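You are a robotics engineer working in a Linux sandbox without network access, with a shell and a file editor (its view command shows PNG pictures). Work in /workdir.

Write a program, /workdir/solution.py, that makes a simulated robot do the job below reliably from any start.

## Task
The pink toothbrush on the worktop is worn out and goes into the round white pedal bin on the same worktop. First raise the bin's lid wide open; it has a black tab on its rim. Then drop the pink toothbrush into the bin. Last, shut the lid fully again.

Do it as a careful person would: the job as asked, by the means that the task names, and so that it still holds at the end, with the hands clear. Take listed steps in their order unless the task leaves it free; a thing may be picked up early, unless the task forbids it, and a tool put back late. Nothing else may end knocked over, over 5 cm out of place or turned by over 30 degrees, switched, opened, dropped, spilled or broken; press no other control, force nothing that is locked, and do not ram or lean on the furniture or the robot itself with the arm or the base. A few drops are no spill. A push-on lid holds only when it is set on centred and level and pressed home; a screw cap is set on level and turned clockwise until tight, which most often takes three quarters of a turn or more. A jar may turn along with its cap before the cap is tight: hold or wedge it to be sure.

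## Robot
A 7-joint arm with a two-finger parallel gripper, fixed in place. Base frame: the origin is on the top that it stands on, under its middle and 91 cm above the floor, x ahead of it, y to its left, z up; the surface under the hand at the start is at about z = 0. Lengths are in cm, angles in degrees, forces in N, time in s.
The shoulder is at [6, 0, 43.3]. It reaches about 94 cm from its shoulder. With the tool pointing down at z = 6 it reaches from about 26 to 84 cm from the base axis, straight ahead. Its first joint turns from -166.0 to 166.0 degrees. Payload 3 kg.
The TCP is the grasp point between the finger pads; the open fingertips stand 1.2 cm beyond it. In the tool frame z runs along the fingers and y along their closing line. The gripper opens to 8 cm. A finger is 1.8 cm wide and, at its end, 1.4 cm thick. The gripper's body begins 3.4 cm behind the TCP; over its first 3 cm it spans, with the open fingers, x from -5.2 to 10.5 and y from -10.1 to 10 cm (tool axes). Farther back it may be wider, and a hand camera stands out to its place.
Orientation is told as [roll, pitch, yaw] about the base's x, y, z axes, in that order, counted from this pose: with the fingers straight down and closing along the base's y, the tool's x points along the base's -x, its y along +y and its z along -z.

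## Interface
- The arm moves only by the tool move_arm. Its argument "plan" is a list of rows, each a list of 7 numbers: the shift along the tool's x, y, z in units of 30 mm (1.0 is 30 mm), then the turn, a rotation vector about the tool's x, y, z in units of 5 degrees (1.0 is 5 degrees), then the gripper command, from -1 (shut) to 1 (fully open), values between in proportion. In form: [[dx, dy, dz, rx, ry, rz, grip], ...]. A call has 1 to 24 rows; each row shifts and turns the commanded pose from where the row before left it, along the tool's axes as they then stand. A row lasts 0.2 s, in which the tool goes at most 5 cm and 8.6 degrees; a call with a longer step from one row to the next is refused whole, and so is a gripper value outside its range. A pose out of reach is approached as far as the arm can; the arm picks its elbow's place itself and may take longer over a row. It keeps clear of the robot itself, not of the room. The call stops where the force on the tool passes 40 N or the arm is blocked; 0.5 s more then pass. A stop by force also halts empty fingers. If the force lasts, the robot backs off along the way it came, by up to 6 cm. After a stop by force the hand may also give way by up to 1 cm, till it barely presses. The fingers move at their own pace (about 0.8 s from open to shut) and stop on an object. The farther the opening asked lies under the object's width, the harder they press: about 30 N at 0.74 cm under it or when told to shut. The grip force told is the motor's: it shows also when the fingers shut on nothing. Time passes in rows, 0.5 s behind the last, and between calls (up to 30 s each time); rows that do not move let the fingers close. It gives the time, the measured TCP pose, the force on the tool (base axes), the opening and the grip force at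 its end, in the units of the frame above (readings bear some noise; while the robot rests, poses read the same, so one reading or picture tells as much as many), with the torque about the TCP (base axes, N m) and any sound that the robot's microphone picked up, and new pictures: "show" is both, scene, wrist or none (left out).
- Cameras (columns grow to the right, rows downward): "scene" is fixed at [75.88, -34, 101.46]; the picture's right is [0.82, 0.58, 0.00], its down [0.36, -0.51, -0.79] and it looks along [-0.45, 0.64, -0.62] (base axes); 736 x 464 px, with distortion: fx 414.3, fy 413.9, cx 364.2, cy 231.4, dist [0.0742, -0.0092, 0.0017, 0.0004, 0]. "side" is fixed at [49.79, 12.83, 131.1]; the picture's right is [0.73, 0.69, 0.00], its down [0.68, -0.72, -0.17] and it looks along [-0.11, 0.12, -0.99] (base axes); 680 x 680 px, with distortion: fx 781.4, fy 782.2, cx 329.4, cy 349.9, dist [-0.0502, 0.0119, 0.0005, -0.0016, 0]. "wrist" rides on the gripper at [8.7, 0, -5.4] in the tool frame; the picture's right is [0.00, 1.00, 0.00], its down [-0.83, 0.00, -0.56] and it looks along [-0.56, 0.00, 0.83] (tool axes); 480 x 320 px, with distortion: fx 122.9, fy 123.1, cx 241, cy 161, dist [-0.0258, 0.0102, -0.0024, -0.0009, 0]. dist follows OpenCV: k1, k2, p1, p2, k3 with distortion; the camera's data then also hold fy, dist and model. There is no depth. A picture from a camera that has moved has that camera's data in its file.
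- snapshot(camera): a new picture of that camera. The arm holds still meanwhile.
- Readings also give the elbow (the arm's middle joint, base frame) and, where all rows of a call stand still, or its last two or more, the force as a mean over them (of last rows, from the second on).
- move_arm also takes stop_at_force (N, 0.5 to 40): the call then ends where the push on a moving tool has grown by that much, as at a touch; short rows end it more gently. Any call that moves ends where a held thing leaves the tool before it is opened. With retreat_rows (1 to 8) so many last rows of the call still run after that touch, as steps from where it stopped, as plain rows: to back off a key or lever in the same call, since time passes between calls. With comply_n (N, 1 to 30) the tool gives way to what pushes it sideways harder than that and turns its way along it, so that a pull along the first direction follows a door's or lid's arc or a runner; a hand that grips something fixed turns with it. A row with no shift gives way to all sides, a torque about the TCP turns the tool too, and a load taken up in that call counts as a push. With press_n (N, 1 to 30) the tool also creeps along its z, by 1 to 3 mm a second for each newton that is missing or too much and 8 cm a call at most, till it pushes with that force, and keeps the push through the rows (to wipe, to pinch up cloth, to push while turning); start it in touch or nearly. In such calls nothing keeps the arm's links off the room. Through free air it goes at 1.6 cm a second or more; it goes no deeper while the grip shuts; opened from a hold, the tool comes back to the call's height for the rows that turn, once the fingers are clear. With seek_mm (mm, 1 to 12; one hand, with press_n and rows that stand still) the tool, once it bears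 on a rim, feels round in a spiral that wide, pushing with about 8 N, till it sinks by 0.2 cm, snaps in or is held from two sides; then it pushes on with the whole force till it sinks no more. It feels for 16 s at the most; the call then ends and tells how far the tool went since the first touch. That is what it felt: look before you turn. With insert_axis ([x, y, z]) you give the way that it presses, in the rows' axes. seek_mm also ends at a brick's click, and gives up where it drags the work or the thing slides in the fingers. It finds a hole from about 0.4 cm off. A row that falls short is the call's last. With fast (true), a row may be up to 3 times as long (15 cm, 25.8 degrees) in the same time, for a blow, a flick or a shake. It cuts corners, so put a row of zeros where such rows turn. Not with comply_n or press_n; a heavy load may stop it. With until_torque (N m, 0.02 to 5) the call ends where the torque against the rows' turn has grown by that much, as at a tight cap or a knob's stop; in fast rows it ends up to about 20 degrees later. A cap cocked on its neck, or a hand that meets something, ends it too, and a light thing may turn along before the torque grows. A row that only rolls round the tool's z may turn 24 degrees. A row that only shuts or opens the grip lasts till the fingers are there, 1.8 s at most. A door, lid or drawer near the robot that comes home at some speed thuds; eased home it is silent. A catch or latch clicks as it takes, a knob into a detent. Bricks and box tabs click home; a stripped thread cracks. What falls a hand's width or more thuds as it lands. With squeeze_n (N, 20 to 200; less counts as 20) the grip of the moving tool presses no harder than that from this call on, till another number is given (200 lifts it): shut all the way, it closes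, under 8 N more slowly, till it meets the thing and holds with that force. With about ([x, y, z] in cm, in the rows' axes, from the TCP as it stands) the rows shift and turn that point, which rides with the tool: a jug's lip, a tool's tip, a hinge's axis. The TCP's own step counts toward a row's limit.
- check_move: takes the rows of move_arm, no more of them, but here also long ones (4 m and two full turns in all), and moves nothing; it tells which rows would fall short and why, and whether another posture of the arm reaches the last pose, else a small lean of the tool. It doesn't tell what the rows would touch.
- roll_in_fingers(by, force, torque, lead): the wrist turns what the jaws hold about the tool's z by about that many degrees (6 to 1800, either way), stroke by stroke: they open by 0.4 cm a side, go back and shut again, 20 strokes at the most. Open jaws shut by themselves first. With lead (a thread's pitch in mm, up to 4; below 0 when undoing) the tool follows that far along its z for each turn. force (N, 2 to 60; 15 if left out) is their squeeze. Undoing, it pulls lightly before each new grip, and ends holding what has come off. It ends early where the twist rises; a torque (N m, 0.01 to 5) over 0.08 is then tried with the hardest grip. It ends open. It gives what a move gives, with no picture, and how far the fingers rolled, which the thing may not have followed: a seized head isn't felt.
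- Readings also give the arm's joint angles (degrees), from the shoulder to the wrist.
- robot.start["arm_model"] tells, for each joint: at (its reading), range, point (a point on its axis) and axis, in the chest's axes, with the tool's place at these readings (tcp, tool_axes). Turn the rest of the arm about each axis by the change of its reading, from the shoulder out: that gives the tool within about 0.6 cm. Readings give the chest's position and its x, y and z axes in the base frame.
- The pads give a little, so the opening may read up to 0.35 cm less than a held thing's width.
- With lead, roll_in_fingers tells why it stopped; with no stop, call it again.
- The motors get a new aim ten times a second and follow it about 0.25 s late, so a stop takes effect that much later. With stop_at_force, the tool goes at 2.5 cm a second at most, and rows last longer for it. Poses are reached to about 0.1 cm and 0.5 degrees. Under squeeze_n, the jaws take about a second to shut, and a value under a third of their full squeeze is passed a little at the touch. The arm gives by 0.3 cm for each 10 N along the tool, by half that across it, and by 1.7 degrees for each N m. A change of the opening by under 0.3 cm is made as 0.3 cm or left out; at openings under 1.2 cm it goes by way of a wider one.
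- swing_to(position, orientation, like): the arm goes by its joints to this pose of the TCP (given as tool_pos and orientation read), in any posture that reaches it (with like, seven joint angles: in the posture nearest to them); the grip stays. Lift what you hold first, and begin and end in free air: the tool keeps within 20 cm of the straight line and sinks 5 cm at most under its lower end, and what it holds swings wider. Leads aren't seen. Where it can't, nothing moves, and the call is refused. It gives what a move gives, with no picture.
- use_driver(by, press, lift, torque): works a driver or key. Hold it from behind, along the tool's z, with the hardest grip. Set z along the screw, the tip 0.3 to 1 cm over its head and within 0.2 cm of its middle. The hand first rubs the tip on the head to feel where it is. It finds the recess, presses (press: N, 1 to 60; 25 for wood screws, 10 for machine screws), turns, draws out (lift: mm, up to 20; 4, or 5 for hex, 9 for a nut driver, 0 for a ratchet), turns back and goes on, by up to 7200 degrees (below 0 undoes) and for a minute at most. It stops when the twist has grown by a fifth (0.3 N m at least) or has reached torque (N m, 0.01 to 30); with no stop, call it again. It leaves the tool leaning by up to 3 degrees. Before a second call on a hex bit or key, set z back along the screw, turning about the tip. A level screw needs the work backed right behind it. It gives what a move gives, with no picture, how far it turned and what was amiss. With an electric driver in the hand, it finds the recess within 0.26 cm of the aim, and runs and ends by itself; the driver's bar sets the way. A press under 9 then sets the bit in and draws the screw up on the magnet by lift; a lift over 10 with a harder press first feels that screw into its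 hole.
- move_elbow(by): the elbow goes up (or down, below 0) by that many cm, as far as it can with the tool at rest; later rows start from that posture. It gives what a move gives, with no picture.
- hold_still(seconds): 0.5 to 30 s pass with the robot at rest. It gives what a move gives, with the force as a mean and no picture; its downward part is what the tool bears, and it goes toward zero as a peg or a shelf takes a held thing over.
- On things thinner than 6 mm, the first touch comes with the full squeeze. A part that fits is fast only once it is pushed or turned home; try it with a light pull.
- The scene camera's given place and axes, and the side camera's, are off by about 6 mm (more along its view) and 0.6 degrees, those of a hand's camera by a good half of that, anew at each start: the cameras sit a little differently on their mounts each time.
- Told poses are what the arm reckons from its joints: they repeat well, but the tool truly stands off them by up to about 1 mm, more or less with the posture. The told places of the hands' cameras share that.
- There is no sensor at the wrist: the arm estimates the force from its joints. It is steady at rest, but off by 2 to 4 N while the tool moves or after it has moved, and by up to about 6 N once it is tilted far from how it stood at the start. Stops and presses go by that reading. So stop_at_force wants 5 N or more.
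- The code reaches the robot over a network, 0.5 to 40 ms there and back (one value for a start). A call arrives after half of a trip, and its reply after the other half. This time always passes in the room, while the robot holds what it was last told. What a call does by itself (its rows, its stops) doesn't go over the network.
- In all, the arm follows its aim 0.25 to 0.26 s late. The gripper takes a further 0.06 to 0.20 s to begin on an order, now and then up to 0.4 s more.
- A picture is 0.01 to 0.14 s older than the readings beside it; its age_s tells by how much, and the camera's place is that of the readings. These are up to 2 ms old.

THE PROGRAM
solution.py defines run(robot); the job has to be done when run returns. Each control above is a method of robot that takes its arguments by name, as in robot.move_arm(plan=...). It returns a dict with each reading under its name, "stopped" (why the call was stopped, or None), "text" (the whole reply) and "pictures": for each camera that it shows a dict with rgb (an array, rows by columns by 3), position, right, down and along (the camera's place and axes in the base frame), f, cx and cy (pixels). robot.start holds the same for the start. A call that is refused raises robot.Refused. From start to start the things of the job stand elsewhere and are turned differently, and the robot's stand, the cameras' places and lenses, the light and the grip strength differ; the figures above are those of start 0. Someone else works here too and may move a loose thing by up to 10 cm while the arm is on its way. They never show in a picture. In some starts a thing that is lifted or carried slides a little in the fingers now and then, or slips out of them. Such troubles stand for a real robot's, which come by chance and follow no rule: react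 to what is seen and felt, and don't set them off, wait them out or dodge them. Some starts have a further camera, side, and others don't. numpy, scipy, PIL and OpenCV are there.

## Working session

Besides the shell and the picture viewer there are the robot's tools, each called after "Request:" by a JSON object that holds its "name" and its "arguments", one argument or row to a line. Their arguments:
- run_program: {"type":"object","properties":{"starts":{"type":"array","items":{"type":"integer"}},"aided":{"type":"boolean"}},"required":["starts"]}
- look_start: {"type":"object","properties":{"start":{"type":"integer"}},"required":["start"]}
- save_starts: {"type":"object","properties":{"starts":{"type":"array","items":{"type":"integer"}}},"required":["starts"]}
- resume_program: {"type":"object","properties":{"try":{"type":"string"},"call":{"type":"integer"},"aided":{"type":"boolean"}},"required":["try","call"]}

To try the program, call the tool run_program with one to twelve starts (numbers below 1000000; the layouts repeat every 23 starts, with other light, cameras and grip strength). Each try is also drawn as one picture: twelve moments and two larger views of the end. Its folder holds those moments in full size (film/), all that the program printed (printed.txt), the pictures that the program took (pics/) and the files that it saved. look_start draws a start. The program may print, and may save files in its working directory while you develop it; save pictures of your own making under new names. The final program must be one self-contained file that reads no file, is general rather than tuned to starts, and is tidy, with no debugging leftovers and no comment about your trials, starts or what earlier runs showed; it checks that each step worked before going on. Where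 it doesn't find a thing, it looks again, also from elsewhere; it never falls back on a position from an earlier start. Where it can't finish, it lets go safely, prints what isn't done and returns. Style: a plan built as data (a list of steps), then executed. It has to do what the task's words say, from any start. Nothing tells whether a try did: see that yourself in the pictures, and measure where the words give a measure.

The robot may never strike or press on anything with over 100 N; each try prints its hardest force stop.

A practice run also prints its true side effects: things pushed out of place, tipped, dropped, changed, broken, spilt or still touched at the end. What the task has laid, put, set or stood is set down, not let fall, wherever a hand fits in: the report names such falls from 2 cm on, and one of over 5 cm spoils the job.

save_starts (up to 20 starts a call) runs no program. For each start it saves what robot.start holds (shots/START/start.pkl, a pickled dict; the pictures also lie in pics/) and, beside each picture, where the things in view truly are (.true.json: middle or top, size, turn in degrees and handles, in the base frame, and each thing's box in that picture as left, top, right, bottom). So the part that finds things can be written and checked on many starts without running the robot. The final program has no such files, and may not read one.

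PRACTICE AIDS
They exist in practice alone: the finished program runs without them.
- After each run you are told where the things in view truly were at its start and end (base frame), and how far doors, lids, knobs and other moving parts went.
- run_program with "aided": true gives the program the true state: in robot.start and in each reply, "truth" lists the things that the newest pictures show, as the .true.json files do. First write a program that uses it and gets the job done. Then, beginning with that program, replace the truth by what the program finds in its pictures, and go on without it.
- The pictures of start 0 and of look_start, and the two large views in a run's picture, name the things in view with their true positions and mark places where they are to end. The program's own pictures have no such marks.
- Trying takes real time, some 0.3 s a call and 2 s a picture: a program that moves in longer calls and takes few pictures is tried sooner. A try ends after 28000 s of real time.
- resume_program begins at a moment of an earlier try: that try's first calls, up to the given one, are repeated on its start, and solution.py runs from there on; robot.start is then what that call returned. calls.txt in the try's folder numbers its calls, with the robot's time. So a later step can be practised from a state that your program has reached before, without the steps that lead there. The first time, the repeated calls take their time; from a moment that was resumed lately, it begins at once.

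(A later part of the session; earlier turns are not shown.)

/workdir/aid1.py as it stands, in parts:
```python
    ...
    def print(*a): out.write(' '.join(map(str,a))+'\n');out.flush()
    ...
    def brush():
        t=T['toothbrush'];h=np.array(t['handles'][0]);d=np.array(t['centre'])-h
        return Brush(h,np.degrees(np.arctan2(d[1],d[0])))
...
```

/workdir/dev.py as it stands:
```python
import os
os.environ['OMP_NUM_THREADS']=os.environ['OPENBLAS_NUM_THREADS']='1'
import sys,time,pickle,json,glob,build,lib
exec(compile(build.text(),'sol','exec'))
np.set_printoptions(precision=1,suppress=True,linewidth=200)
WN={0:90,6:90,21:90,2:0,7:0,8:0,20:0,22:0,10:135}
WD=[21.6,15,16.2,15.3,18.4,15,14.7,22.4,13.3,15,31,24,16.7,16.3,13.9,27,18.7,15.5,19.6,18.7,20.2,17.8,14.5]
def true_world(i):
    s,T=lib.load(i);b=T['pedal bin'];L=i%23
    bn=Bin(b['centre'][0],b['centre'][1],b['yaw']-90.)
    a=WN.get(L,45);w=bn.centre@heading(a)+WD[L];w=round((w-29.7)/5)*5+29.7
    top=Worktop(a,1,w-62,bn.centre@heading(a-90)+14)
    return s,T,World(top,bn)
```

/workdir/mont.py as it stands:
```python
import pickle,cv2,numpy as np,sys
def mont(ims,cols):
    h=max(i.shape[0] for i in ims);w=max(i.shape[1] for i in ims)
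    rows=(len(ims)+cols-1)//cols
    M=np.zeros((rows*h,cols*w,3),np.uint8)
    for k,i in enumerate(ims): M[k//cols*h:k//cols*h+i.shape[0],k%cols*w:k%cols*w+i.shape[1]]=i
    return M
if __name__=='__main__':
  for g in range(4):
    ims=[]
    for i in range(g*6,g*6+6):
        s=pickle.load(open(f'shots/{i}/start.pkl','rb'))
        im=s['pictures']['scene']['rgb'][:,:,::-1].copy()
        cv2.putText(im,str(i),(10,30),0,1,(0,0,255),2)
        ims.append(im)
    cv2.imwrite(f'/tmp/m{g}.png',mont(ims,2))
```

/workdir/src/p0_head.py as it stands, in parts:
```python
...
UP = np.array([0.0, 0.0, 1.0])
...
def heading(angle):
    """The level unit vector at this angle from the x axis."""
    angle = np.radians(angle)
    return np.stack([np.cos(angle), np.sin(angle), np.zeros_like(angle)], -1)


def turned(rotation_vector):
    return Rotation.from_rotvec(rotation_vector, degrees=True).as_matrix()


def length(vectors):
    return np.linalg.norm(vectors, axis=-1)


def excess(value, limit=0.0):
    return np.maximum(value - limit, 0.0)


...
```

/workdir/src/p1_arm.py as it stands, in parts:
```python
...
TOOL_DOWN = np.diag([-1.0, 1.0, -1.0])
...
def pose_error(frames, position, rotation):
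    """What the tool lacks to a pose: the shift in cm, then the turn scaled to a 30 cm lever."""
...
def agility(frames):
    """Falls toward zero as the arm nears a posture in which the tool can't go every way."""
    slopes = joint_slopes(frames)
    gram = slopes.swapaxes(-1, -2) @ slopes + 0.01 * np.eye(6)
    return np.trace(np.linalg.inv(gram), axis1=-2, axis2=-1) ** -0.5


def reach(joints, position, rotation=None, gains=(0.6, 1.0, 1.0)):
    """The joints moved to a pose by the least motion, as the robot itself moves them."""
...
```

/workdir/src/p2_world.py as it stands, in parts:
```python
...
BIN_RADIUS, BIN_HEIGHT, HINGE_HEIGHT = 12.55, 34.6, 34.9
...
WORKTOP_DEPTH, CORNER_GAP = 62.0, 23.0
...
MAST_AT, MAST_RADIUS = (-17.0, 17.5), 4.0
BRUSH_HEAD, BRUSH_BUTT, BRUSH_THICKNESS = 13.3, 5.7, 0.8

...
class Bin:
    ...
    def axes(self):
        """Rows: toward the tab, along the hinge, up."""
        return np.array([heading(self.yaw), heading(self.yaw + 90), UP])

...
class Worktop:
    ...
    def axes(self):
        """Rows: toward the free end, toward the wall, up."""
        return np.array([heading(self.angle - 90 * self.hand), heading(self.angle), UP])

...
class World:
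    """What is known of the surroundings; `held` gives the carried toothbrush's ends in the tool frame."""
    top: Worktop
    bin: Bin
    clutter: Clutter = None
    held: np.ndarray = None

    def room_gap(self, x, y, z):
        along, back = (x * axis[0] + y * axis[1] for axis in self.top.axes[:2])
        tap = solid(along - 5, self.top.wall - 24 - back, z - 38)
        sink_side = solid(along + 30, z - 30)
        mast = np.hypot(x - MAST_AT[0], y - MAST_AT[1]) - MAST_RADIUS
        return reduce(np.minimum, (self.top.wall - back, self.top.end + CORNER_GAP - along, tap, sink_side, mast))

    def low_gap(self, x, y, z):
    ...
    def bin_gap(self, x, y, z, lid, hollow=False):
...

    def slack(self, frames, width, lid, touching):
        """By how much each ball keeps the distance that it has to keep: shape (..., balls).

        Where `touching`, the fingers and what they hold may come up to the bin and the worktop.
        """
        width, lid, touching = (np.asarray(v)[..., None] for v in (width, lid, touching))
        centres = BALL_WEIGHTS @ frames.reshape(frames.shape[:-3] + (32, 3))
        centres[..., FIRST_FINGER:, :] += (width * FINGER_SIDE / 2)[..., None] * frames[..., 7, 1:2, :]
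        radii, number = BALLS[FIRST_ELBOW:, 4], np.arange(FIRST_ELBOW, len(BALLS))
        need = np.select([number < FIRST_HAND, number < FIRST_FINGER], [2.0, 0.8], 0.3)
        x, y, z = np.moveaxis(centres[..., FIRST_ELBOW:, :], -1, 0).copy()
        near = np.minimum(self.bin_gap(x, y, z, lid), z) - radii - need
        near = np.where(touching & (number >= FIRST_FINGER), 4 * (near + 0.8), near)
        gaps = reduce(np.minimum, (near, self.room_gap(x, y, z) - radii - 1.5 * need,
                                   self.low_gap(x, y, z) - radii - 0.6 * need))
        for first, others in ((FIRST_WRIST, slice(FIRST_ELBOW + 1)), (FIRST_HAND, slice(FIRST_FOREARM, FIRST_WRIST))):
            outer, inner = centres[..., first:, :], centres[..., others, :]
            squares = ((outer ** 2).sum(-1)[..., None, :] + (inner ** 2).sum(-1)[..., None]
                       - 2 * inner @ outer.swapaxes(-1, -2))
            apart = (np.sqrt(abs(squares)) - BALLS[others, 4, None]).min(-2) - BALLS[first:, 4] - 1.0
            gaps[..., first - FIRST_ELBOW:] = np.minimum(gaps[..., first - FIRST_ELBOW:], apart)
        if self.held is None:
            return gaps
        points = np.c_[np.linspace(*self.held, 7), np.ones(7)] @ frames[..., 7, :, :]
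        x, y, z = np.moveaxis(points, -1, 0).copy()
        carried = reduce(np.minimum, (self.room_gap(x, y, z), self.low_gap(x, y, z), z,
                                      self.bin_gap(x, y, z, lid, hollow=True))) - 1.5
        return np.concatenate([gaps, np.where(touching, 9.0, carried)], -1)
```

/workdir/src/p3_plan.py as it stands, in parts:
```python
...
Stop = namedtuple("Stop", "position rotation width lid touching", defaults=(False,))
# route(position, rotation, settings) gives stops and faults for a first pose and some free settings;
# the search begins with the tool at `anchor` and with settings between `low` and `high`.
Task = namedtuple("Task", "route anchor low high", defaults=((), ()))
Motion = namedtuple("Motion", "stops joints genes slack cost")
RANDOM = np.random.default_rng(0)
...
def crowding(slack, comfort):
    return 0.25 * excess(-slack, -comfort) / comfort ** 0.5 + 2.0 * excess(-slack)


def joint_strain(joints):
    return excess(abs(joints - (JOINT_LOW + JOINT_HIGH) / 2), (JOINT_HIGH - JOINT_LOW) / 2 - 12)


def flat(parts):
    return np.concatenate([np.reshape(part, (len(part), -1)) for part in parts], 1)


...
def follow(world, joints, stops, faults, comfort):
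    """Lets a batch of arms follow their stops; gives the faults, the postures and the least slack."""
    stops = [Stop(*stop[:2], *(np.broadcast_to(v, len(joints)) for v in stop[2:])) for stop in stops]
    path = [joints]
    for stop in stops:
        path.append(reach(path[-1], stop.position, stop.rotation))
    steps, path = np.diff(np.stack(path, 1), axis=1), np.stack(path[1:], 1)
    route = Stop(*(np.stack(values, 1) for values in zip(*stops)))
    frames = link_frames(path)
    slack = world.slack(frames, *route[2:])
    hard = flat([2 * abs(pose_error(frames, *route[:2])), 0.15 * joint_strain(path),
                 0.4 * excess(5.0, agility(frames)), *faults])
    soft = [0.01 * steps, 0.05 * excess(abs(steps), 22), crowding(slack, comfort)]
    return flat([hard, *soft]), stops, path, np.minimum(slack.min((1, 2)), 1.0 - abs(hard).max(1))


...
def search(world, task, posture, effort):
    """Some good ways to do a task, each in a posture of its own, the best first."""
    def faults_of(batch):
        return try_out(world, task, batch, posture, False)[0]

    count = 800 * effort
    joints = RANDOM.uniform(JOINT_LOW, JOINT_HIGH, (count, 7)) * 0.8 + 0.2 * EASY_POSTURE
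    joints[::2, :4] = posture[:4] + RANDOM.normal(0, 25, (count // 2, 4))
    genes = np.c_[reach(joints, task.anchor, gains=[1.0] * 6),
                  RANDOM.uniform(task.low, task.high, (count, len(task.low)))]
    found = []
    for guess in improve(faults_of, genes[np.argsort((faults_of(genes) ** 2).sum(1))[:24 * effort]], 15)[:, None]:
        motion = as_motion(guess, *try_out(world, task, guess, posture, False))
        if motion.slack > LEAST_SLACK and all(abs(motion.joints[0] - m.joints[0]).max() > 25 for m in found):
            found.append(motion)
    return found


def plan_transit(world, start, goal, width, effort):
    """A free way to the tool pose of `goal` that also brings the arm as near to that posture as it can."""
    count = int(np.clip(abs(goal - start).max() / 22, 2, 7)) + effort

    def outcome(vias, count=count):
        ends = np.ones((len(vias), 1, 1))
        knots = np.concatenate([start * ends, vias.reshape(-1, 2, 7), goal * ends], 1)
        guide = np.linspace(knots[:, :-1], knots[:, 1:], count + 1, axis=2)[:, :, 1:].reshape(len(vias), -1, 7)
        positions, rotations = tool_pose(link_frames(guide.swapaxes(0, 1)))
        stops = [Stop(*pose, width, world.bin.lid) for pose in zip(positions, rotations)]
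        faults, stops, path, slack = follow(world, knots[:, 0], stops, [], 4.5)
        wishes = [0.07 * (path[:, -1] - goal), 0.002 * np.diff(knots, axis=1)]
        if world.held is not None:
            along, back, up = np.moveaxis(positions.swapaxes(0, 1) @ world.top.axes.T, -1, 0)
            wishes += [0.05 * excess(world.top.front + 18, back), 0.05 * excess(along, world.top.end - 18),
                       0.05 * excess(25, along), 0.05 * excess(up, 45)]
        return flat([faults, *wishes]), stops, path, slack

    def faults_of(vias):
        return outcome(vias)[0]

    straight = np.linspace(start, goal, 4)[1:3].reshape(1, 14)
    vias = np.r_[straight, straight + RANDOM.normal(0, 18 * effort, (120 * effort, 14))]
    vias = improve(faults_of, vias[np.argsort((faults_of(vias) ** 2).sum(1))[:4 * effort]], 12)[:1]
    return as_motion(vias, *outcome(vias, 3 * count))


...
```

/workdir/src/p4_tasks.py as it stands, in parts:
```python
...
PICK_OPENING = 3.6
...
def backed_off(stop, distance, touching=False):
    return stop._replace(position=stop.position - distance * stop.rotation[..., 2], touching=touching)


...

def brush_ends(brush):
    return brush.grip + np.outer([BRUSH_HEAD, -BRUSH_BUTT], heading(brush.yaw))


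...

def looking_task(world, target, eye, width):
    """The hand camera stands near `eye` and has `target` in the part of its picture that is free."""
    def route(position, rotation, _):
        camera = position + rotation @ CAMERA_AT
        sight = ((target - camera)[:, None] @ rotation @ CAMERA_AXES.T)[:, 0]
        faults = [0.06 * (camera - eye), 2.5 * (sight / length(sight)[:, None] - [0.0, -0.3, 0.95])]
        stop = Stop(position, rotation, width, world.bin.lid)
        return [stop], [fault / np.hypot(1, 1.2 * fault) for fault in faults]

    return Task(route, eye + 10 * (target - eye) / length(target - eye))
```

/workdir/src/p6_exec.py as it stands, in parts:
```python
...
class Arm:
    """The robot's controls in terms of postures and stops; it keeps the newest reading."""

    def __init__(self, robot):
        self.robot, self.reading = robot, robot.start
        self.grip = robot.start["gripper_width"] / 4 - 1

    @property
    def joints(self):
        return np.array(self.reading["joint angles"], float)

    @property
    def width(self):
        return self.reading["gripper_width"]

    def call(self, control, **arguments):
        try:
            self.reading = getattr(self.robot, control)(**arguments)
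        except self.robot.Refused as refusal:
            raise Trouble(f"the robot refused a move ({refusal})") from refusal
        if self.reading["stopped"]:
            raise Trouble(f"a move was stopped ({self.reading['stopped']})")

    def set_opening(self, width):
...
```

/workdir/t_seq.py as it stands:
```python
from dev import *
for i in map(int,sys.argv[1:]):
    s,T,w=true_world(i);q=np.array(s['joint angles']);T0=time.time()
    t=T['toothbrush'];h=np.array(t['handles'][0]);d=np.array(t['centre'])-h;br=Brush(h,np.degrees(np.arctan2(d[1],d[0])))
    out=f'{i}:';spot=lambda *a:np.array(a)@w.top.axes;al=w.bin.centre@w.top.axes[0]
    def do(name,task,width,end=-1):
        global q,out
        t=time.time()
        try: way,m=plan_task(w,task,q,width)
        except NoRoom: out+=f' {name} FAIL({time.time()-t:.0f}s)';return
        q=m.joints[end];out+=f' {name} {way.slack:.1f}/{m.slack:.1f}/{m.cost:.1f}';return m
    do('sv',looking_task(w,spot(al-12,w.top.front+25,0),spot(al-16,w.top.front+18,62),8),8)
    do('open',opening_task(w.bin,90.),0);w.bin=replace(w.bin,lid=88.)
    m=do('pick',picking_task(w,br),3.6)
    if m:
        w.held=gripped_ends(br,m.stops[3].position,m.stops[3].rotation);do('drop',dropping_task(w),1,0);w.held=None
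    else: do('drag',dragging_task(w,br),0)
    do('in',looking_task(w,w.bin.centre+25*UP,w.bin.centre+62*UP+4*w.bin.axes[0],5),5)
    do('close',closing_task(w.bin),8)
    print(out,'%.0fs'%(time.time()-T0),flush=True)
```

Request:
{"name": "run_program", "arguments": {
  "starts": [1,4,6,9,10,13,14,17,20],
  "aided": true
}}

```text
start 1: the program ran to its end; ended at 1 s after 2 calls; force stops 0; side effects: none; picture: runs/015_start1/film.png
truly, at the start (base frame, cm): pedal bin lid middle [58.4, -16.3, 36.3], turned to -0.0 degrees (shut 0.0, open 94.0); toothbrush middle [33.2, -2.0, 0.8], turned 76.0 degrees; pedal bin middle [58.4, -16.4, 17.3], turned -161.0 degrees
truly, at the end (base frame, cm): pedal bin lid middle [58.4, -16.3, 36.3], turned to -0.0 degrees (shut 0.0, open 94.0); toothbrush middle [33.2, -2.0, 0.8], turned 76.0 degrees; pedal bin middle [58.4, -16.4, 17.3], turned -161.0 degrees
truly, parts that move: pedal bin lid turns from 0 (shut) to 94 (open) degrees: -0 at the start, -0 to -0 on the way, -0 at the end
TROUBLE the robot refused a move (1.0025 is not a number from -1 to 1)

start 4: the program ran to its end; ended at 0 s after 2 calls; force stops 0; side effects: none; picture: runs/015_start4/film.png
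truly, at the start (base frame, cm): pedal bin lid middle [47.3, -17.5, 36.3], turned to -0.0 degrees (shut 0.0, open 94.0); toothbrush middle [4.7, -26.0, 0.8], turned 73.0 degrees; pedal bin middle [47.4, -17.4, 17.3], turned -46.0 degrees
truly, at the end (base frame, cm): pedal bin lid middle [47.3, -17.5, 36.3], turned to -0.0 degrees (shut 0.0, open 94.0); toothbrush middle [4.7, -26.0, 0.8], turned 73.0 degrees; pedal bin middle [47.4, -17.4, 17.3], turned -46.0 degrees
truly, parts that move: pedal bin lid turns from 0 (shut) to 94 (open) degrees: -0 at the start, -0 to -0 on the way, -0 at the end
TROUBLE the robot refused a move (1.0025 is not a number from -1 to 1)

start 6: the program ran to its end; ended at 0 s after 2 calls; force stops 0; side effects: none; picture: runs/015_start6/film.png
truly, at the start (base frame, cm): pedal bin lid middle [42.0, 19.7, 36.3], turned to -0.0 degrees (shut 0.0, open 94.0); toothbrush middle [13.0, -21.6, 0.8], turned -15.0 degrees; pedal bin middle [42.1, 19.7, 17.3], turned -88.0 degrees
truly, at the end (base frame, cm): pedal bin lid middle [42.0, 19.7, 36.3], turned to -0.0 degrees (shut 0.0, open 94.0); toothbrush middle [13.0, -21.6, 0.8], turned -15.0 degrees; pedal bin middle [42.1, 19.7, 17.3], turned -88.0 degrees
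truly, parts that move: pedal bin lid turns from 0 (shut) to 94 (open) degrees: -0 at the start, -0 to -0 on the way, -0 at the end
TROUBLE the robot refused a move (1.0025 is not a number from -1 to 1)

start 9: the program ran to its end; ended at 142 s after 59 calls; force stops 0; side effects: none; picture: runs/015_start9/film.png
truly, at the start (base frame, cm): pedal bin lid middle [58.5, -16.7, 36.3], turned to -0.0 degrees (shut 0.0, open 94.0); toothbrush middle [20.9, -35.7, 0.8], turned -82.0 degrees; pedal bin middle [58.6, -16.6, 17.3], turned -61.0 degrees
truly, at the end (base frame, cm): pedal bin lid middle [57.4, -18.4, 36.3], turned to -0.0 degrees (shut 0.0, open 94.0); toothbrush middle [56.7, -17.0, 3.2], turned -72.0 degrees; pedal bin middle [57.5, -18.3, 17.3], turned -57.0 degrees; pedal middle [45.0, -26.5, 3.9], turned to -0.0 degrees (shut 0.0, open 6.0); bar of soap middle [44.3, -34.9, 1.5], turned -50.0 degrees; nail brush middle [33.0, -26.4, 1.7], turned -40.0 degrees
truly, parts that move: pedal bin lid turns from 0 (shut) to 94 (open) degrees: -0 at the start, -0 to 91.1 on the way, -0 at the end; pedal turns from 0 (shut) to 6 (open) degrees: -0 at the start, -0 to -0 on the way, -0 at the end; top sink unit drawer slides from 0 (shut) to 475 (open) mm: 0 at the start, 0 to 0 on the way, 0 at the end; soap dispenser pump slides from 0 (shut) to 13 (open) mm: -0 at the start, -0 to -0 on the way, -0 at the end; second sink unit drawer slides from 0 (shut) to 475 (open) mm: 0 at the start, 0 to 0 on the way, 0 at the end

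start 10: the program ran to its end; ended at 127 s after 53 calls; force stops 0; side effects: none; picture: runs/015_start10/film.png
truly, at the start (base frame, cm): pedal bin lid middle [32.3, 37.9, 36.3], turned to -0.0 degrees (shut 0.0, open 94.0); toothbrush middle [24.6, -8.6, 0.8], turned -151.0 degrees; pedal bin middle [32.3, 37.8, 17.3], turned -156.0 degrees
truly, at the end (base frame, cm): pedal bin lid middle [38.1, 25.0, 47.5], turned to 90.2 degrees (shut 0.0, open 94.0); toothbrush middle [5.3, 30.8, 0.8], turned 72.0 degrees; pedal bin middle [32.4, 37.7, 17.3], turned -156.0 degrees; soap dispenser middle [-6.2, 30.3, 6.9], turned 45.0 degrees; soap dispenser pump middle [-6.9, 29.6, 15.8], slid to -0.0 (shut 0.0, open 1.3); top sink unit drawer middle [25.0, 21.4, -12.3], slid to 0.0 (shut 0.0, open 47.5); second sink unit drawer middle [25.0, 21.4, -26.9], slid to 0.0 (shut 0.0, open 47.5); nail brush middle [43.5, 15.9, 1.7], turned 50.0 degrees
truly, parts that move: pedal bin lid turns from 0 (shut) to 94 (open) degrees: -0 at the start, -0 to 90.2 on the way, 90.2 at the end; pedal turns from 0 (shut) to 6 (open) degrees: -0 at the start, -0 to -0 on the way, -0 at the end; top sink unit drawer slides from 0 (shut) to 475 (open) mm: 0 at the start, 0 to 0 on the way, 0 at the end; second sink unit drawer slides from 0 (shut) to 475 (open) mm: 0 at the start, 0 to 0 on the way, 0 at the end; soap dispenser pump slides from 0 (shut) to 13 (open) mm: -0 at the start, -0 to -0 on the way, -0 at the end
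TROUBLE the hand fell short of its aim

start 13: the program ran to its end; ended at 151 s after 52 calls; force stops 0; side effects: none; picture: runs/015_start13/film.png
truly, at the start (base frame, cm): pedal bin lid middle [46.2, -20.6, 36.3], turned to -0.0 degrees (shut 0.0, open 94.0); toothbrush middle [2.4, -28.7, 0.8], turned -123.0 degrees; pedal bin middle [46.2, -20.7, 17.3], turned -178.0 degrees
truly, at the end (base frame, cm): pedal bin lid middle [46.1, -20.8, 36.3], turned to -0.0 degrees (shut 0.0, open 94.0); toothbrush middle [47.0, -19.4, 3.2], turned -149.0 degrees; pedal bin middle [46.1, -20.9, 17.3], turned -177.0 degrees; soap dispenser pump middle [29.6, 6.9, 15.8], slid to -0.0 (shut 0.0, open 1.3); pedal middle [45.4, -5.9, 3.9], turned to -0.0 degrees (shut 0.0, open 6.0); soap dispenser middle [30.3, 6.2, 6.9], turned -45.0 degrees
truly, parts that move: pedal bin lid turns from 0 (shut) to 94 (open) degrees: -0 at the start, -0 to 89.7 on the way, -0 at the end; soap dispenser pump slides from 0 (shut) to 13 (open) mm: -0 at the start, -0 to -0 on the way, -0 at the end; pedal turns from 0 (shut) to 6 (open) degrees: -0 at the start, -0 to -0 on the way, -0 at the end; top sink unit drawer slides from 0 (shut) to 475 (open) mm: 0 at the start, 0 to 0 on the way, 0 at the end; second sink unit drawer slides from 0 (shut) to 475 (open) mm: 0 at the start, 0 to 0 on the way, 0 at the end

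start 14: the program ran to its end; ended at 138 s after 52 calls; force stops 0; side effects: none; picture: runs/015_start14/film.png
truly, at the start (base frame, cm): pedal bin lid middle [49.4, -19.8, 36.3], turned to -0.0 degrees (shut 0.0, open 94.0); toothbrush middle [10.5, -28.7, 0.8], turned -6.0 degrees; pedal bin middle [49.4, -19.9, 17.3], turned -147.0 degrees
truly, at the end (base frame, cm): pedal bin lid middle [49.4, -19.9, 36.3], turned to -0.0 degrees (shut 0.0, open 94.0); toothbrush middle [50.1, -21.6, 3.2], turned 112.0 degrees; pedal bin middle [49.4, -20.0, 17.3], turned -147.0 degrees; soap dispenser pump middle [29.6, 6.9, 15.8], slid to -0.0 (shut 0.0, open 1.3); pedal middle [41.2, -7.4, 3.9], turned to -0.0 degrees (shut 0.0, open 6.0); soap dispenser middle [30.3, 6.2, 6.9], turned -45.0 degrees; nail brush middle [27.8, -31.6, 1.7], turned -40.0 degrees
truly, parts that move: pedal bin lid turns from 0 (shut) to 94 (open) degrees: -0 at the start, -0 to 90.3 on the way, -0 at the end; soap dispenser pump slides from 0 (shut) to 13 (open) mm: -0 at the start, -0 to -0 on the way, -0 at the end; pedal turns from 0 (shut) to 6 (open) degrees: -0 at the start, -0 to -0 on the way, -0 at the end; top sink unit drawer slides from 0 (shut) to 475 (open) mm: 0 at the start, 0 to 0 on the way, 0 at the end; second sink unit drawer slides from 0 (shut) to 475 (open) mm: 0 at the start, 0 to 0 on the way, 0 at the end

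start 17: the program ran to its end; ended at 1 s after 2 calls; force stops 0; side effects: none; picture: runs/015_start17/film.png
truly, at the start (base frame, cm): pedal bin lid middle [42.4, -22.4, 36.3], turned to -0.0 degrees (shut 0.0, open 94.0); toothbrush middle [4.2, -24.5, 0.8], turned -177.0 degrees; pedal bin middle [42.5, -22.3, 17.3], turned -40.0 degrees
truly, at the end (base frame, cm): pedal bin lid middle [42.4, -22.4, 36.3], turned to -0.0 degrees (shut 0.0, open 94.0); toothbrush middle [4.2, -24.5, 0.8], turned -177.0 degrees; pedal bin middle [42.5, -22.3, 17.3], turned -40.0 degrees
truly, parts that move: pedal bin lid turns from 0 (shut) to 94 (open) degrees: -0 at the start, -0 to -0 on the way, -0 at the end
TROUBLE the robot refused a move (1.0025 is not a number from -1 to 1)

start 20: the program ran to its end; ended at 137 s after 57 calls; force stops 0; side effects: none; picture: runs/015_start20/film.png
truly, at the start (base frame, cm): pedal bin lid middle [29.4, -48.0, 36.3], turned to -0.0 degrees (shut 0.0, open 94.0); toothbrush middle [7.2, -22.1, 0.8], turned 10.0 degrees; pedal bin middle [29.5, -48.0, 17.3], turned -114.0 degrees
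truly, at the end (base frame, cm): pedal bin lid middle [29.4, -48.0, 36.3], turned to -0.0 degrees (shut 0.0, open 94.0); toothbrush middle [31.1, -48.7, 3.2], turned 143.0 degrees; pedal bin middle [29.5, -48.0, 17.3], turned -114.0 degrees; pedal middle [15.8, -42.0, 3.9], turned to -0.0 degrees (shut 0.0, open 6.0); nail brush middle [5.4, -42.0, 1.7], turned -85.0 degrees; bar of soap middle [7.4, -56.0, 1.5], turned -95.0 degrees
truly, parts that move: pedal bin lid turns from 0 (shut) to 94 (open) degrees: -0 at the start, -0 to 90.4 on the way, -0 at the end; pedal turns from 0 (shut) to 6 (open) degrees: -0 at the start, -0 to -0 on the way, -0 at the end; top sink unit drawer slides from 0 (shut) to 475 (open) mm: 0 at the start, 0 to 0 on the way, 0 at the end; soap dispenser pump slides from 0 (shut) to 13 (open) mm: -0 at the start, -0 to -0 on the way, -0 at the end; second sink unit drawer slides from 0 (shut) to 475 (open) mm: 0 at the start, 0 to 0 on the way, 0 at the end
```

```bash
cd /workdir; for s in 1 4 6 9 10 13 14 17 20; do echo "== $s"; grep  "SLIP\|press\|pull\|width\|down\|drag\|move_arm" runs/015_start$s/out.txt | sed 's/  */ /g;s/Bin(.*)//;s/.name.*centre.://;s/.size.*yaw.://;s/.foot.*//' | cut -c1-150 | tr '\n' ';'; echo; done; cat runs/015*/out.txt | grep -o "off.*" | grep "[0-9][0-9]\|[7-9]"
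```

```text
== 1
gripper_width: 8.01;
== 4
gripper_width: 8.01;
== 6
gripper_width: 8.01;
== 9
 move_arm [] [-6.7, -2.0, -2.2];drag slack 1.00 0.86 cost 0.13 [ -7. 45. -49. 141. 67. 41. -40.] [32. 13. 6.] off [-1. -1. 1. -0. -1. -1. 0.];predrag  [24.5, -39.7, 0.8] t 54.3; move_arm [] [-3.4, 3.0, 10.0]; press [-3.4, 3.0, 10.0]; move_arm [] [-5.8, -5.0, 19.3]; press [-5.8, -5.0, 19.3];dragged  [26.6, -37.7, 0.8] t 61.9; pull [2.2 2.1 0. ] { [26.6, -37.7, 0.8],  -75.0, 'tilt': 0, ; down [-1.9, -0.1, 1.3]; width 1.43; width 1.43; width 1.4; move_arm ['heard: thud'] [-2.2, -0.8, -0.6]; move_arm [] [-6.7, -4.0, -1.3]; move_arm ['heard: thud'] [-3.4, 0.9, -0.4];
== 10
 down [1.2, -2.4, 1.0]; width 1.41;SLIP a move was stopped (stopped in row 4: the held thing left the tool; the commanded pose is now the measured one) [30.56, -6.77, 4.66] 72.4; down [2.9, -0.3, 1.8]; width 1.41; width 1.41; move_arm ['heard: thud, thud'] [1.6, -0.1, -0.5];SLIP a move was stopped (stopped in row 24: the held thing left the tool; the commanded pose is now the measured one) [11.42, 13.64, 48.59] 103.6;gripper_width: 3.58;
== 13
 down [0.4, 1.6, 0.1]; width 1.4; width 1.4; width 1.4; move_arm ['heard: thud'] [-0.6, 3.6, -0.1];
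== 14
 down [-0.9, 0.9, -1.2]; width 1.43; width 1.43; width 1.43; move_arm ['heard: thud'] [-0.2, 2.4, 2.9];
== 17
gripper_width: 8.01;
== 20
 move_arm [] [-1.4, -8.2, 0.0]; move_arm [] [-0.7, -7.8, -1.6]; move_arm [] [-2.3, -7.4, 0.7]; move_arm [] [-2.3, -6.6, -0.8]; move_arm [] [-2.5, -6.8, 0.9]; move_arm [] [-2.3, -8.4, -0.5]; down [-0.2, -1.8, 0.4]; width 1.36; width 1.36; move_arm [] [-2.3, -7.4, -1.1]; width 1.36; move_arm ['heard: thud'] [-1.8, -4.2, 0.8]; move_arm [] [-2.6, -8.5, -0.6]; move_arm ['heard: thud'] [-2.4, -9.4, 0.0]; move_arm [] [-2.3, -8.6, 0.6];
off [ 56. -59. -33.   1.  34. -64.  -4.]
off [ -3.   2.  -0.   2.   9.  -1. -11.]
```

```bash
cd /workdir; for s in 9 20; do echo == $s; tail -n 9 runs/015_start$s/out.txt | sed 's/  */ /g' | cut -c1-170; done; echo == 10; grep -v "^chest\|^torque\|^elbow\|^orient" runs/015_start10/out.txt | sed 's/  */ /g;s/Bin(.*)//' | cut -c1-170 | tail -n 32; grep -l "56. -59" runs/015*/out.txt;  tail -n 9 runs/015_start20/calls.txt
```

```text
== 9
lookin slack 1.00 0.98 cost 0.03 [-22. 9. -12. 90. 16. 92. 31.] [] off [ 0. -0. -0. 0. -0. -0. 0.]
inside Bin(x=57.5, y=-18.2, yaw=-147.0, lid=90.7) [56.7, -16.9, 3.2] t 106.7
close slack 1.00 0.59 cost 1.32 [-47. 0. 19. 99. 53. 74. 49.] [ -4. 44. -17. 25. -24. 21. 24. 4. 55. 8.] off [ 3. 0. -3. -0. 0. -0. -0.]
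preclose Bin(x=57.5, y=-18.2, yaw=-147.0, lid=90.7) [56.7, -16.9, 3.2] t 124.1
 again slack 0.59 cost 1.33
 move_arm [] [-6.7, -4.0, -1.3]
 move_arm ['heard: thud'] [-3.4, 0.9, -0.4]
 qerr [-3. -0. 3. -0. -0. -1. -0.]
closed Bin(x=57.5, y=-18.3, yaw=-147.0, lid=-0.0) [56.7, -17.0, 3.2] t 141.5
== 20
inside Bin(x=29.5, y=-48.0, yaw=-204.0, lid=90.4) [31.1, -48.7, 3.2] t 103.9
close slack 1.00 0.91 cost 0.74 [ 1. 39. -102. 80. 60. 103. 30.] [-33. 75. -34. 9. -5. 13. 6. 2. 80. 8.] off [-1. 4. -3. -0. 4. 3. -1.]
preclose Bin(x=29.5, y=-48.0, yaw=-204.0, lid=90.4) [31.1, -48.7, 3.2] t 120.9
 again slack 0.91 cost 0.74
 move_arm [] [-2.6, -8.5, -0.6]
 move_arm ['heard: thud'] [-2.4, -9.4, 0.0]
 qerr [-3. 0. 3. 0. -0. -1. 0.]
 move_arm [] [-2.3, -8.6, 0.6]
closed Bin(x=29.5, y=-48.0, yaw=-204.0, lid=-0.0) [31.1, -48.7, 3.2] t 137.2
== 10
opened  [24.6, -8.6, 0.8] t 52.4
pick slack 1.00 0.67 cost 0.40 [-106. 65. 67. 162. -97. 72. 23.] [-8. 24. -4.] off [-0. 1. 0. 0. -0. 1. 0.]
prepick  [24.6, -8.6, 0.8] t 66.6
 again slack 0.67 cost 0.40
prepick2  [24.6, -8.6, 0.8] t 68.5
 down [1.2, -2.4, 1.0]
 width 1.41
SLIP a move was stopped (stopped in row 4: the held thing left the tool; the commanded pose is now the measured one) [30.56, -6.77, 4.66] 72.4
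slipped  [24.5, -8.5, 0.8] t 72.4
pick slack 1.00 0.67 cost 0.40 [-106. 64. 66. 162. -97. 71. 24.] [-8. 24. -4.] off [ 0. -0. 0. 0. 0. -0. 0.]
prepick  [24.5, -8.5, 0.8] t 82.9
 again slack 0.67 cost 0.40
prepick2  [24.5, -8.5, 0.8] t 84.8
 down [2.9, -0.3, 1.8]
 width 1.41
held  [29.2, -9.1, 14.9] t 90.7
 width 1.41
 move_arm ['heard: thud, thud'] [1.6, -0.1, -0.5]
SLIP a move was stopped (stopped in row 24: the held thing left the tool; the commanded pose is now the measured one) [11.42, 13.64, 48.59] 103.6
slipped  [5.1, 28.8, 5.9] t 103.6
pick slack 0.49 0.61 cost 1.16 [ -19. 84. 65. 161. -104. 77. -116.] [14. 7. 10.] off [ 56. -59. -33. 1. 34. -64. -4.]
prepick  [5.3, 30.8, 0.8] t 123.8
 again slack -0.63 cost 13.30
TROUBLE the hand fell short of its aim clock: 126.8
tool_pos: [4.81, 28.29, 5.31]
contact_force: [1.2, -0.5, -0.7]
gripper_width: 3.58
gripper_force: 0.0
joint angles: [50.9, 36.4, 17.3, 154.3, -73.2, 6.3, -92.8]
out of reach, approached as far as the arm can: row 11 (row 11: the arm would meet the robot's body; short by 1.3 cm and 0.0 degrees)
joints allow a turn about the tool's z of: [0.0, -80.0]
trouble  [5.3, 30.8, 0.8] t 126.8
runs/015_start10/out.txt
49 120.9 s move_arm
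50 121.0 s snapshot
51 122.1 s move_arm
52 125.4 s move_arm
53 129.0 s move_arm
54 132.5 s move_arm
55 135.7 s move_arm
56 137.2 s move_arm
57 137.3 s snapshot
```

```bash
cd /workdir/src; python - <<'EOF'
s=open('p2_world.py').read()
s=s.replace('''    """What is known of the surroundings; `held` gives the carried toothbrush's ends in the tool frame."""
''','''    """What is known of the surroundings. The gaps are distances from points to what stands there."""
''').replace("    held: np.ndarray = None\n","")
s=s[:s.index("        if self.held is None:")]+"        return gaps\n"
s=s.replace('''Where `touching`, the fingers and what they hold may come''','''Where `touching`, the fingers may come''')
s=s.replace('''    def slack(self''','''    def gap(self, points, hollow=False):
        """The distance from points to whatever is nearest, the worktop apart."""
        x, y, z = np.moveaxis(points, -1, 0).copy()
        return reduce(np.minimum, (self.room_gap(x, y, z), self.low_gap(x, y, z),
                                   self.bin_gap(x, y, z, self.bin.lid, hollow)))

    def slack(self''')
s=s.replace('''    @property
    def wall(self):
        return self.front + WORKTOP_DEPTH
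''','''    @property
    def wall(self):
        return self.front + WORKTOP_DEPTH

    def inside(self, points):
        """How far points lie within the worktop's front edge and free end."""
        along, back, _ = np.moveaxis(points @ self.axes.T, -1, 0)
        return np.minimum(back - self.front, self.end - along)
''')
open('p2_world.py','w').write(s)
s=open('p3_plan.py').read()
a=s.index("        wishes = [0.07");b=s.index("    def faults_of(vias):")
s=s[:a]+"        return flat([faults, 0.07 * (path[:, -1] - goal), 0.002 * np.diff(knots, axis=1)]), stops, path, slack\n\n"+s[b:]
s=s.replace("def plan_transit(world, start, goal, width, effort):","def plan_transit(world, start, goal, width, effort):")
s=s.replace('''    hard = flat([2 * abs(pose_error(frames, *route[:2])), 0.15 * joint_strain(path),
                 0.4 * excess(5.0, agility(frames)), *faults])
    soft = [0.01 * steps, 0.05 * excess(abs(steps), 22), crowding(slack, comfort)]''','''    hard = flat([2 * pose_error(frames, *route[:2]), 0.15 * joint_strain(path),
                 0.4 * excess(5.0, agility(frames)), *faults])
    soft = [0.01 * steps, 0.05 * excess(abs(steps), 22), 0.01 * excess(abs(path[..., 1]), 55), crowding(slack, comfort)]''')
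open('p3_plan.py','w').write(s)
s=open('p4_tasks.py').read()
a=s.index("def brush_ends");b=s.index("def looking_task")
s=s[:a]+'''def along_brush(brush, offsets):
    """Points on the lying toothbrush, counted from the middle of its pink grip toward its head."""
    return brush.grip + np.multiply.outer(offsets, heading(brush.yaw))


def level(settings):
    return np.c_[settings, np.zeros(len(settings))]


def binning_task(world, brush):
    """The fingers take the toothbrush by its grip, lift it clear and carry it the short way to the bin's mouth."""
    lengthwise = heading(brush.yaw)
    offsets = np.linspace(-BRUSH_BUTT, BRUSH_HEAD, 7)

    def route(_, first, settings):
        hold, sideways, detour, miss, dip, turn = np.split(settings, [1, 3, 6, 8, 9], axis=1)
        height = 0.04 + abs(first[:, 2]) @ [0.9, PICK_OPENING / 2 + 1.4, 1.2]
        spot = along_brush(brush, 0.1 * hold[:, 0])
        down = Stop(spot * [1, 1, 0] + height[:, None] * UP, first, PICK_OPENING, world.bin.lid, True)
        squared = np.cross(first[..., 1], UP)
        squared *= (np.sign(squared @ lengthwise) / length(squared))[:, None]
        load = ((spot - down.position)[:, None] + (offsets - 0.1 * hold)[..., None] * squared[:, None]) @ first

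        def rotation_at(share):
            return turned(share * turn[:, :1] * UP) @ first @ turned(share * level(turn[:, 1:]))

        carry = [down._replace(position=down.position + shift, width=1.4)
                 for shift in (2.5 * UP, 3.5 * UP + 0.2 * level(sideways), 9 * UP + 0.2 * level(sideways))]
        ends = load[:, [0, -1]] @ rotation_at(1.0).swapaxes(1, 2)
        mouth = world.bin.centre + 0.1 * level(miss) - ends.mean(1) * [1, 1, 0]
        over = mouth + (BIN_HEIGHT + 5 - ends[..., 2].min(1, keepdims=True)) * UP
        begin = carry[-1].position
        bend = (0.8 * begin + 0.2 * over) * [1, 1, 0] + 55 * UP + 0.3 * detour
        for share in np.linspace(0, 1, 10)[1:]:
            position = (1 - share) ** 2 * begin + 2 * share * (1 - share) * bend + share ** 2 * over
            carry.append(Stop(position, rotation_at(share), 1.4, world.bin.lid))
        carry.append(carry[-1]._replace(position=over - 0.1 * dip * UP))
        carried = np.stack([stop.position[:, None] + load @ stop.rotation.swapaxes(1, 2) for stop in carry], 1)
        margins = np.r_[0.8, 1.5, np.full(len(carry) - 3, 3.5), 2.0][:, None]
        skew, roll, pitch = first[..., 1] @ lengthwise, first[:, 2, 1], first[:, 2, 0]
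        faults = [2 * skew, 20 * excess(abs(skew), 0.25), 6 * roll, 60 * excess(abs(roll), 0.04),
                  1.3 * pitch, 15 * excess(abs(pitch), 0.4), 5 * excess(first[:, 2, 2]),
                  0.015 * hold, 0.006 * sideways, 0.005 * detour, 0.008 * miss, 0.004 * (dip - 50), 0.002 * turn,
                  0.3 * excess(margins, world.gap(carried, hollow=True)),
                  0.03 * excess(15, world.top.inside(carried[:, 3:-3, 3]))]
        return [backed_off(down, 9.0), backed_off(down, 5.0), backed_off(down, 2.5, True), down, *carry], faults

    return Task(route, brush.grip + 8 * UP, (-24, -50, -50, -50, -50, -30, -25, -25, 0, -130, -45, -60),
                (14, 50, 50, 50, 50, 30, 25, 25, 70, 130, 45, 60))


def dragging_task(world, brush):
    """Shut fingertips bear lightly on the toothbrush and draw it out to where there is room to grip it."""
    def route(_, rotation, settings):
        height = BRUSH_THICKNESS + abs(rotation[:, 2]) @ [0.9, 0.7, 1.2]
        corner = np.clip(4 * rotation[:, 2, :1], -0.9, 0.9) * rotation[..., 0] - 1.2 * rotation[..., 2]
        spot = (along_brush(brush, 0.1 * settings[:, 0]) + corner) * [1, 1, 0]
        down = Stop(spot + height[:, None] * UP, rotation, 0.0, world.bin.lid, True)
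        pull = 0.2 * level(settings[:, 1:])
        drawn = [down._replace(position=down.position + share * pull) for share in (0.33, 0.67, 1.0)]
        lying = along_brush(brush, np.linspace(-BRUSH_BUTT, BRUSH_HEAD, 5)) + pull[:, None]
        faults = [0.08 * excess(15, world.gap(brush.grip + pull + 8 * UP)), 0.2 * excess(3, world.gap(lying)),
                  0.15 * excess(4, world.top.inside(lying)), 0.7 * rotation[:, 2, 0], 1.5 * rotation[:, 2, 1],
                  0.2 * excess(5, length(pull)), 0.005 * (settings - [25, 0, 0])]
        return [backed_off(down, 8.0), backed_off(down, 2.5, True), backed_off(down, 0.4, True), down, *drawn,
                backed_off(drawn[-1], 2.0, True), backed_off(drawn[-1], 8.0)], faults

    return Task(route, brush.grip + 6 * UP, (-48, -50, -50), (90, 50, 50))


'''+s[b:]
open('p4_tasks.py','w').write(s)
s=open('p2_world.py').read()
s=s.replace("13.3, 5.7, 0.8","13.3, 5.7, 0.9");open('p2_world.py','w').write(s)
s=open('p6_exec.py').read()
s=s.replace('''robot.start["gripper_width"] / 4 - 1''','''min(robot.start["gripper_width"] / 4 - 1, 1.0)''')
open('p6_exec.py','w').write(s)
EOF
cd ..; python - <<'EOF'
s=open('t_seq.py').read()
a=s.index("    m=do('pick'");b=s.index("    do('in'")
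s=s[:a]+'''    m=do('pick',binning_task(w,br),3.6,-2)
    if m: out+=' '+str(m.genes[7:].round().astype(int).tolist()).replace(' ','')
    else: do('drag',dragging_task(w,br),0)
'''+s[s.index("    print(out"):]
open('t_seq2.py','w').write(s)
EOF
(python t_seq2.py $(seq 0 11) > /tmp/o1.txt 2>&1 &  python t_seq2.py $(seq 12 22) > /tmp/o2.txt 2>&1; wait); cat /tmp/o1.txt /tmp/o2.txt | sed 's/sv.*pick/pick/'
```

```text
0: pick 1.0/0.5/1.5 [14,3,13,-28,39,-3,-13,1,48,-112,11,23] 5s
1: pick 0.8/0.9/0.5 [3,23,18,16,30,-24,-2,3,34,-1,31,30] 5s
2: pick 0.9/0.5/0.8 [-6,-15,-35,3,-34,-6,-2,1,38,10,26,-21] 5s
3: pick 0.9/0.5/0.7 [-10,12,-21,18,-18,-15,-1,-1,40,16,7,-35] 5s
4: pick 1.0/0.8/0.4 [-4,24,-14,25,-18,-29,0,-2,34,47,-21,-9] 5s
5: pick 1.0/0.8/0.5 [-7,12,-27,32,-39,-24,7,-7,26,55,-13,-8] 10s
6: pick 0.7/0.2/2.3 [14,47,-8,44,15,-30,-1,-5,20,5,-24,8] 19s
7: pick 0.9/0.5/2.1 [14,-34,-10,-45,-31,-30,-3,-2,37,27,-26,54] 5s
8: pick 1.0/0.6/0.6 [-14,2,-37,4,-13,-18,-2,0,41,10,-29,-25] 5s
9: pick 1.0/0.9/0.3 [2,17,-1,19,-7,-26,0,-1,32,43,-17,-17] 5s
10: pick 1.0/0.5/3.4 [-24,46,-22,-50,-50,30,-25,6,36,-17,-9,60] 8s
11: pick 1.0/0.8/0.4 [0,22,2,26,-7,-30,-3,0,34,24,4,-27] 5s
12: pick 1.0/0.9/0.2 [-2,-6,5,-2,8,-22,-4,0,37,27,-15,-9] 5s
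13: pick 1.0/0.7/0.7 [7,15,-22,21,12,-30,-3,10,21,130,26,-8] 11s
14: pick 0.9/0.6/0.6 [7,17,-16,17,-21,-30,0,-2,38,24,10,-18] 12s
15: pick 0.8/0.4/0.8 [14,4,-27,5,-28,-27,-1,-1,39,45,10,-17] 5s
16: pick 0.8/0.5/0.8 [-15,13,-22,12,-22,-28,-3,-3,35,5,-13,-32] 5s
17: pick 1.0/0.5/1.1 [5,7,-29,12,-31,-30,0,-2,34,80,-33,13] 5s
18: pick 1.0/0.9/0.4 [-1,-8,12,-7,14,-26,-2,0,35,15,-17,-9] 5s
19: pick 0.7/0.5/2.2 [-24,30,32,37,50,-4,-24,11,16,33,35,11] 6s
20: pick 1.0/0.5/1.2 [-20,-2,-21,1,-22,-30,-2,1,21,23,-28,4] 5s
21: pick 1.0/0.5/1.1 [-8,7,-14,16,-13,-30,-2,-7,17,37,22,58] 5s
22: pick 0.7/0.5/1.2 [-10,6,-30,-1,-17,-18,-5,0,39,-3,31,-36] 5s
```

```bash
cd /workdir; python - <<'EOF'
s=open('src/p3_plan.py').read()
s=s.replace('''    genes = np.c_[reach(joints, task.anchor, gains=[1.0] * 6),
                  RANDOM.uniform(task.low, task.high, (count, len(task.low)))]
''','''    rotations = None if task.rotations is None else RANDOM.choice(task.rotations, count)
    settings = RANDOM.uniform(task.low, task.high, (count, len(task.low)))
    settings += RANDOM.uniform(0, 1, (count, 1)) * (np.add(task.low, task.high) / 2 - settings)
    genes = np.c_[reach(joints, task.anchor, rotations, gains=[1.0] * 10), settings]
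''')
s=s.replace('''Task = namedtuple("Task", "route anchor low high", defaults=((), ()))''','''Task = namedtuple("Task", "route anchor low high rotations", defaults=((), (), None))''')
s=s.replace("# the search begins with the tool at `anchor` and with settings between `low` and `high`.","# a search begins with the tool at `anchor`, in one of `rotations`, and with settings between `low` and `high`.")
open('src/p3_plan.py','w').write(s)
s=open('src/p4_tasks.py').read()
s=s.replace('''    return Task(route, brush.grip + 8 * UP, (-24, -50, -50, -50, -50, -30, -25, -25, 0, -130, -45, -60),
                (14, 50, 50, 50, 50, 30, 25, 25, 70, 130, 45, 60))''','''    astride = [turned(yaw * UP) @ TOOL_DOWN @ turned([0, pitch, 0])
               for yaw in (brush.yaw, brush.yaw + 180) for pitch in (-18, 0, 18)]
    return Task(route, brush.grip + 8 * UP, (-24, -50, -50, -50, -50, -30, -25, -25, 0, -130, -45, -60),
                (14, 50, 50, 50, 50, 30, 25, 25, 70, 130, 45, 60), np.array(astride))''')
open('src/p4_tasks.py','w').write(s)
EOF
(python t_seq2.py 0 6 7 > /tmp/o1.txt 2>&1 &  python t_seq2.py 10 19 13 > /tmp/o2.txt 2>&1; wait); cat /tmp/o1.txt /tmp/o2.txt | sed 's/sv.*pick/pick/'
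python - <<'EOF'
import lib,cv2,numpy as np,pickle
from mont import mont
ims=[]
for i in (0,1,2,3,4,5,6,7):
    s,T=lib.load(i);im=s['pictures']['wrist']['rgb'][185:245,150:330,::-1];ims.append(cv2.resize(im,None,fx=4,fy=4,interpolation=cv2.INTER_NEAREST))
cv2.imwrite('/tmp/a.png',mont(ims,2))
EOF
```

```text
0: pick 0.6/0.6/1.8 [14,50,-50,43,-13,-1,-1,-4,25,7,30,-8] 5s
6: pick 1.0/0.1/2.0 [14,45,5,50,4,-30,-2,-4,36,49,4,-13] 20s
7: pick 0.4/0.4/2.2 [14,-50,-32,-20,-32,-5,-6,1,41,42,14,10] 6s
10: pick 1.0/0.5/3.3 [-24,43,-25,-50,-50,30,-25,8,38,-18,11,-60] 14s
19: pick 0.6/0.6/1.1 [1,30,50,21,46,-30,0,2,40,-13,13,12] 12s
13: pick 1.0/0.6/0.7 [6,18,-30,6,1,-15,-10,23,32,25,-37,20] 9s
```

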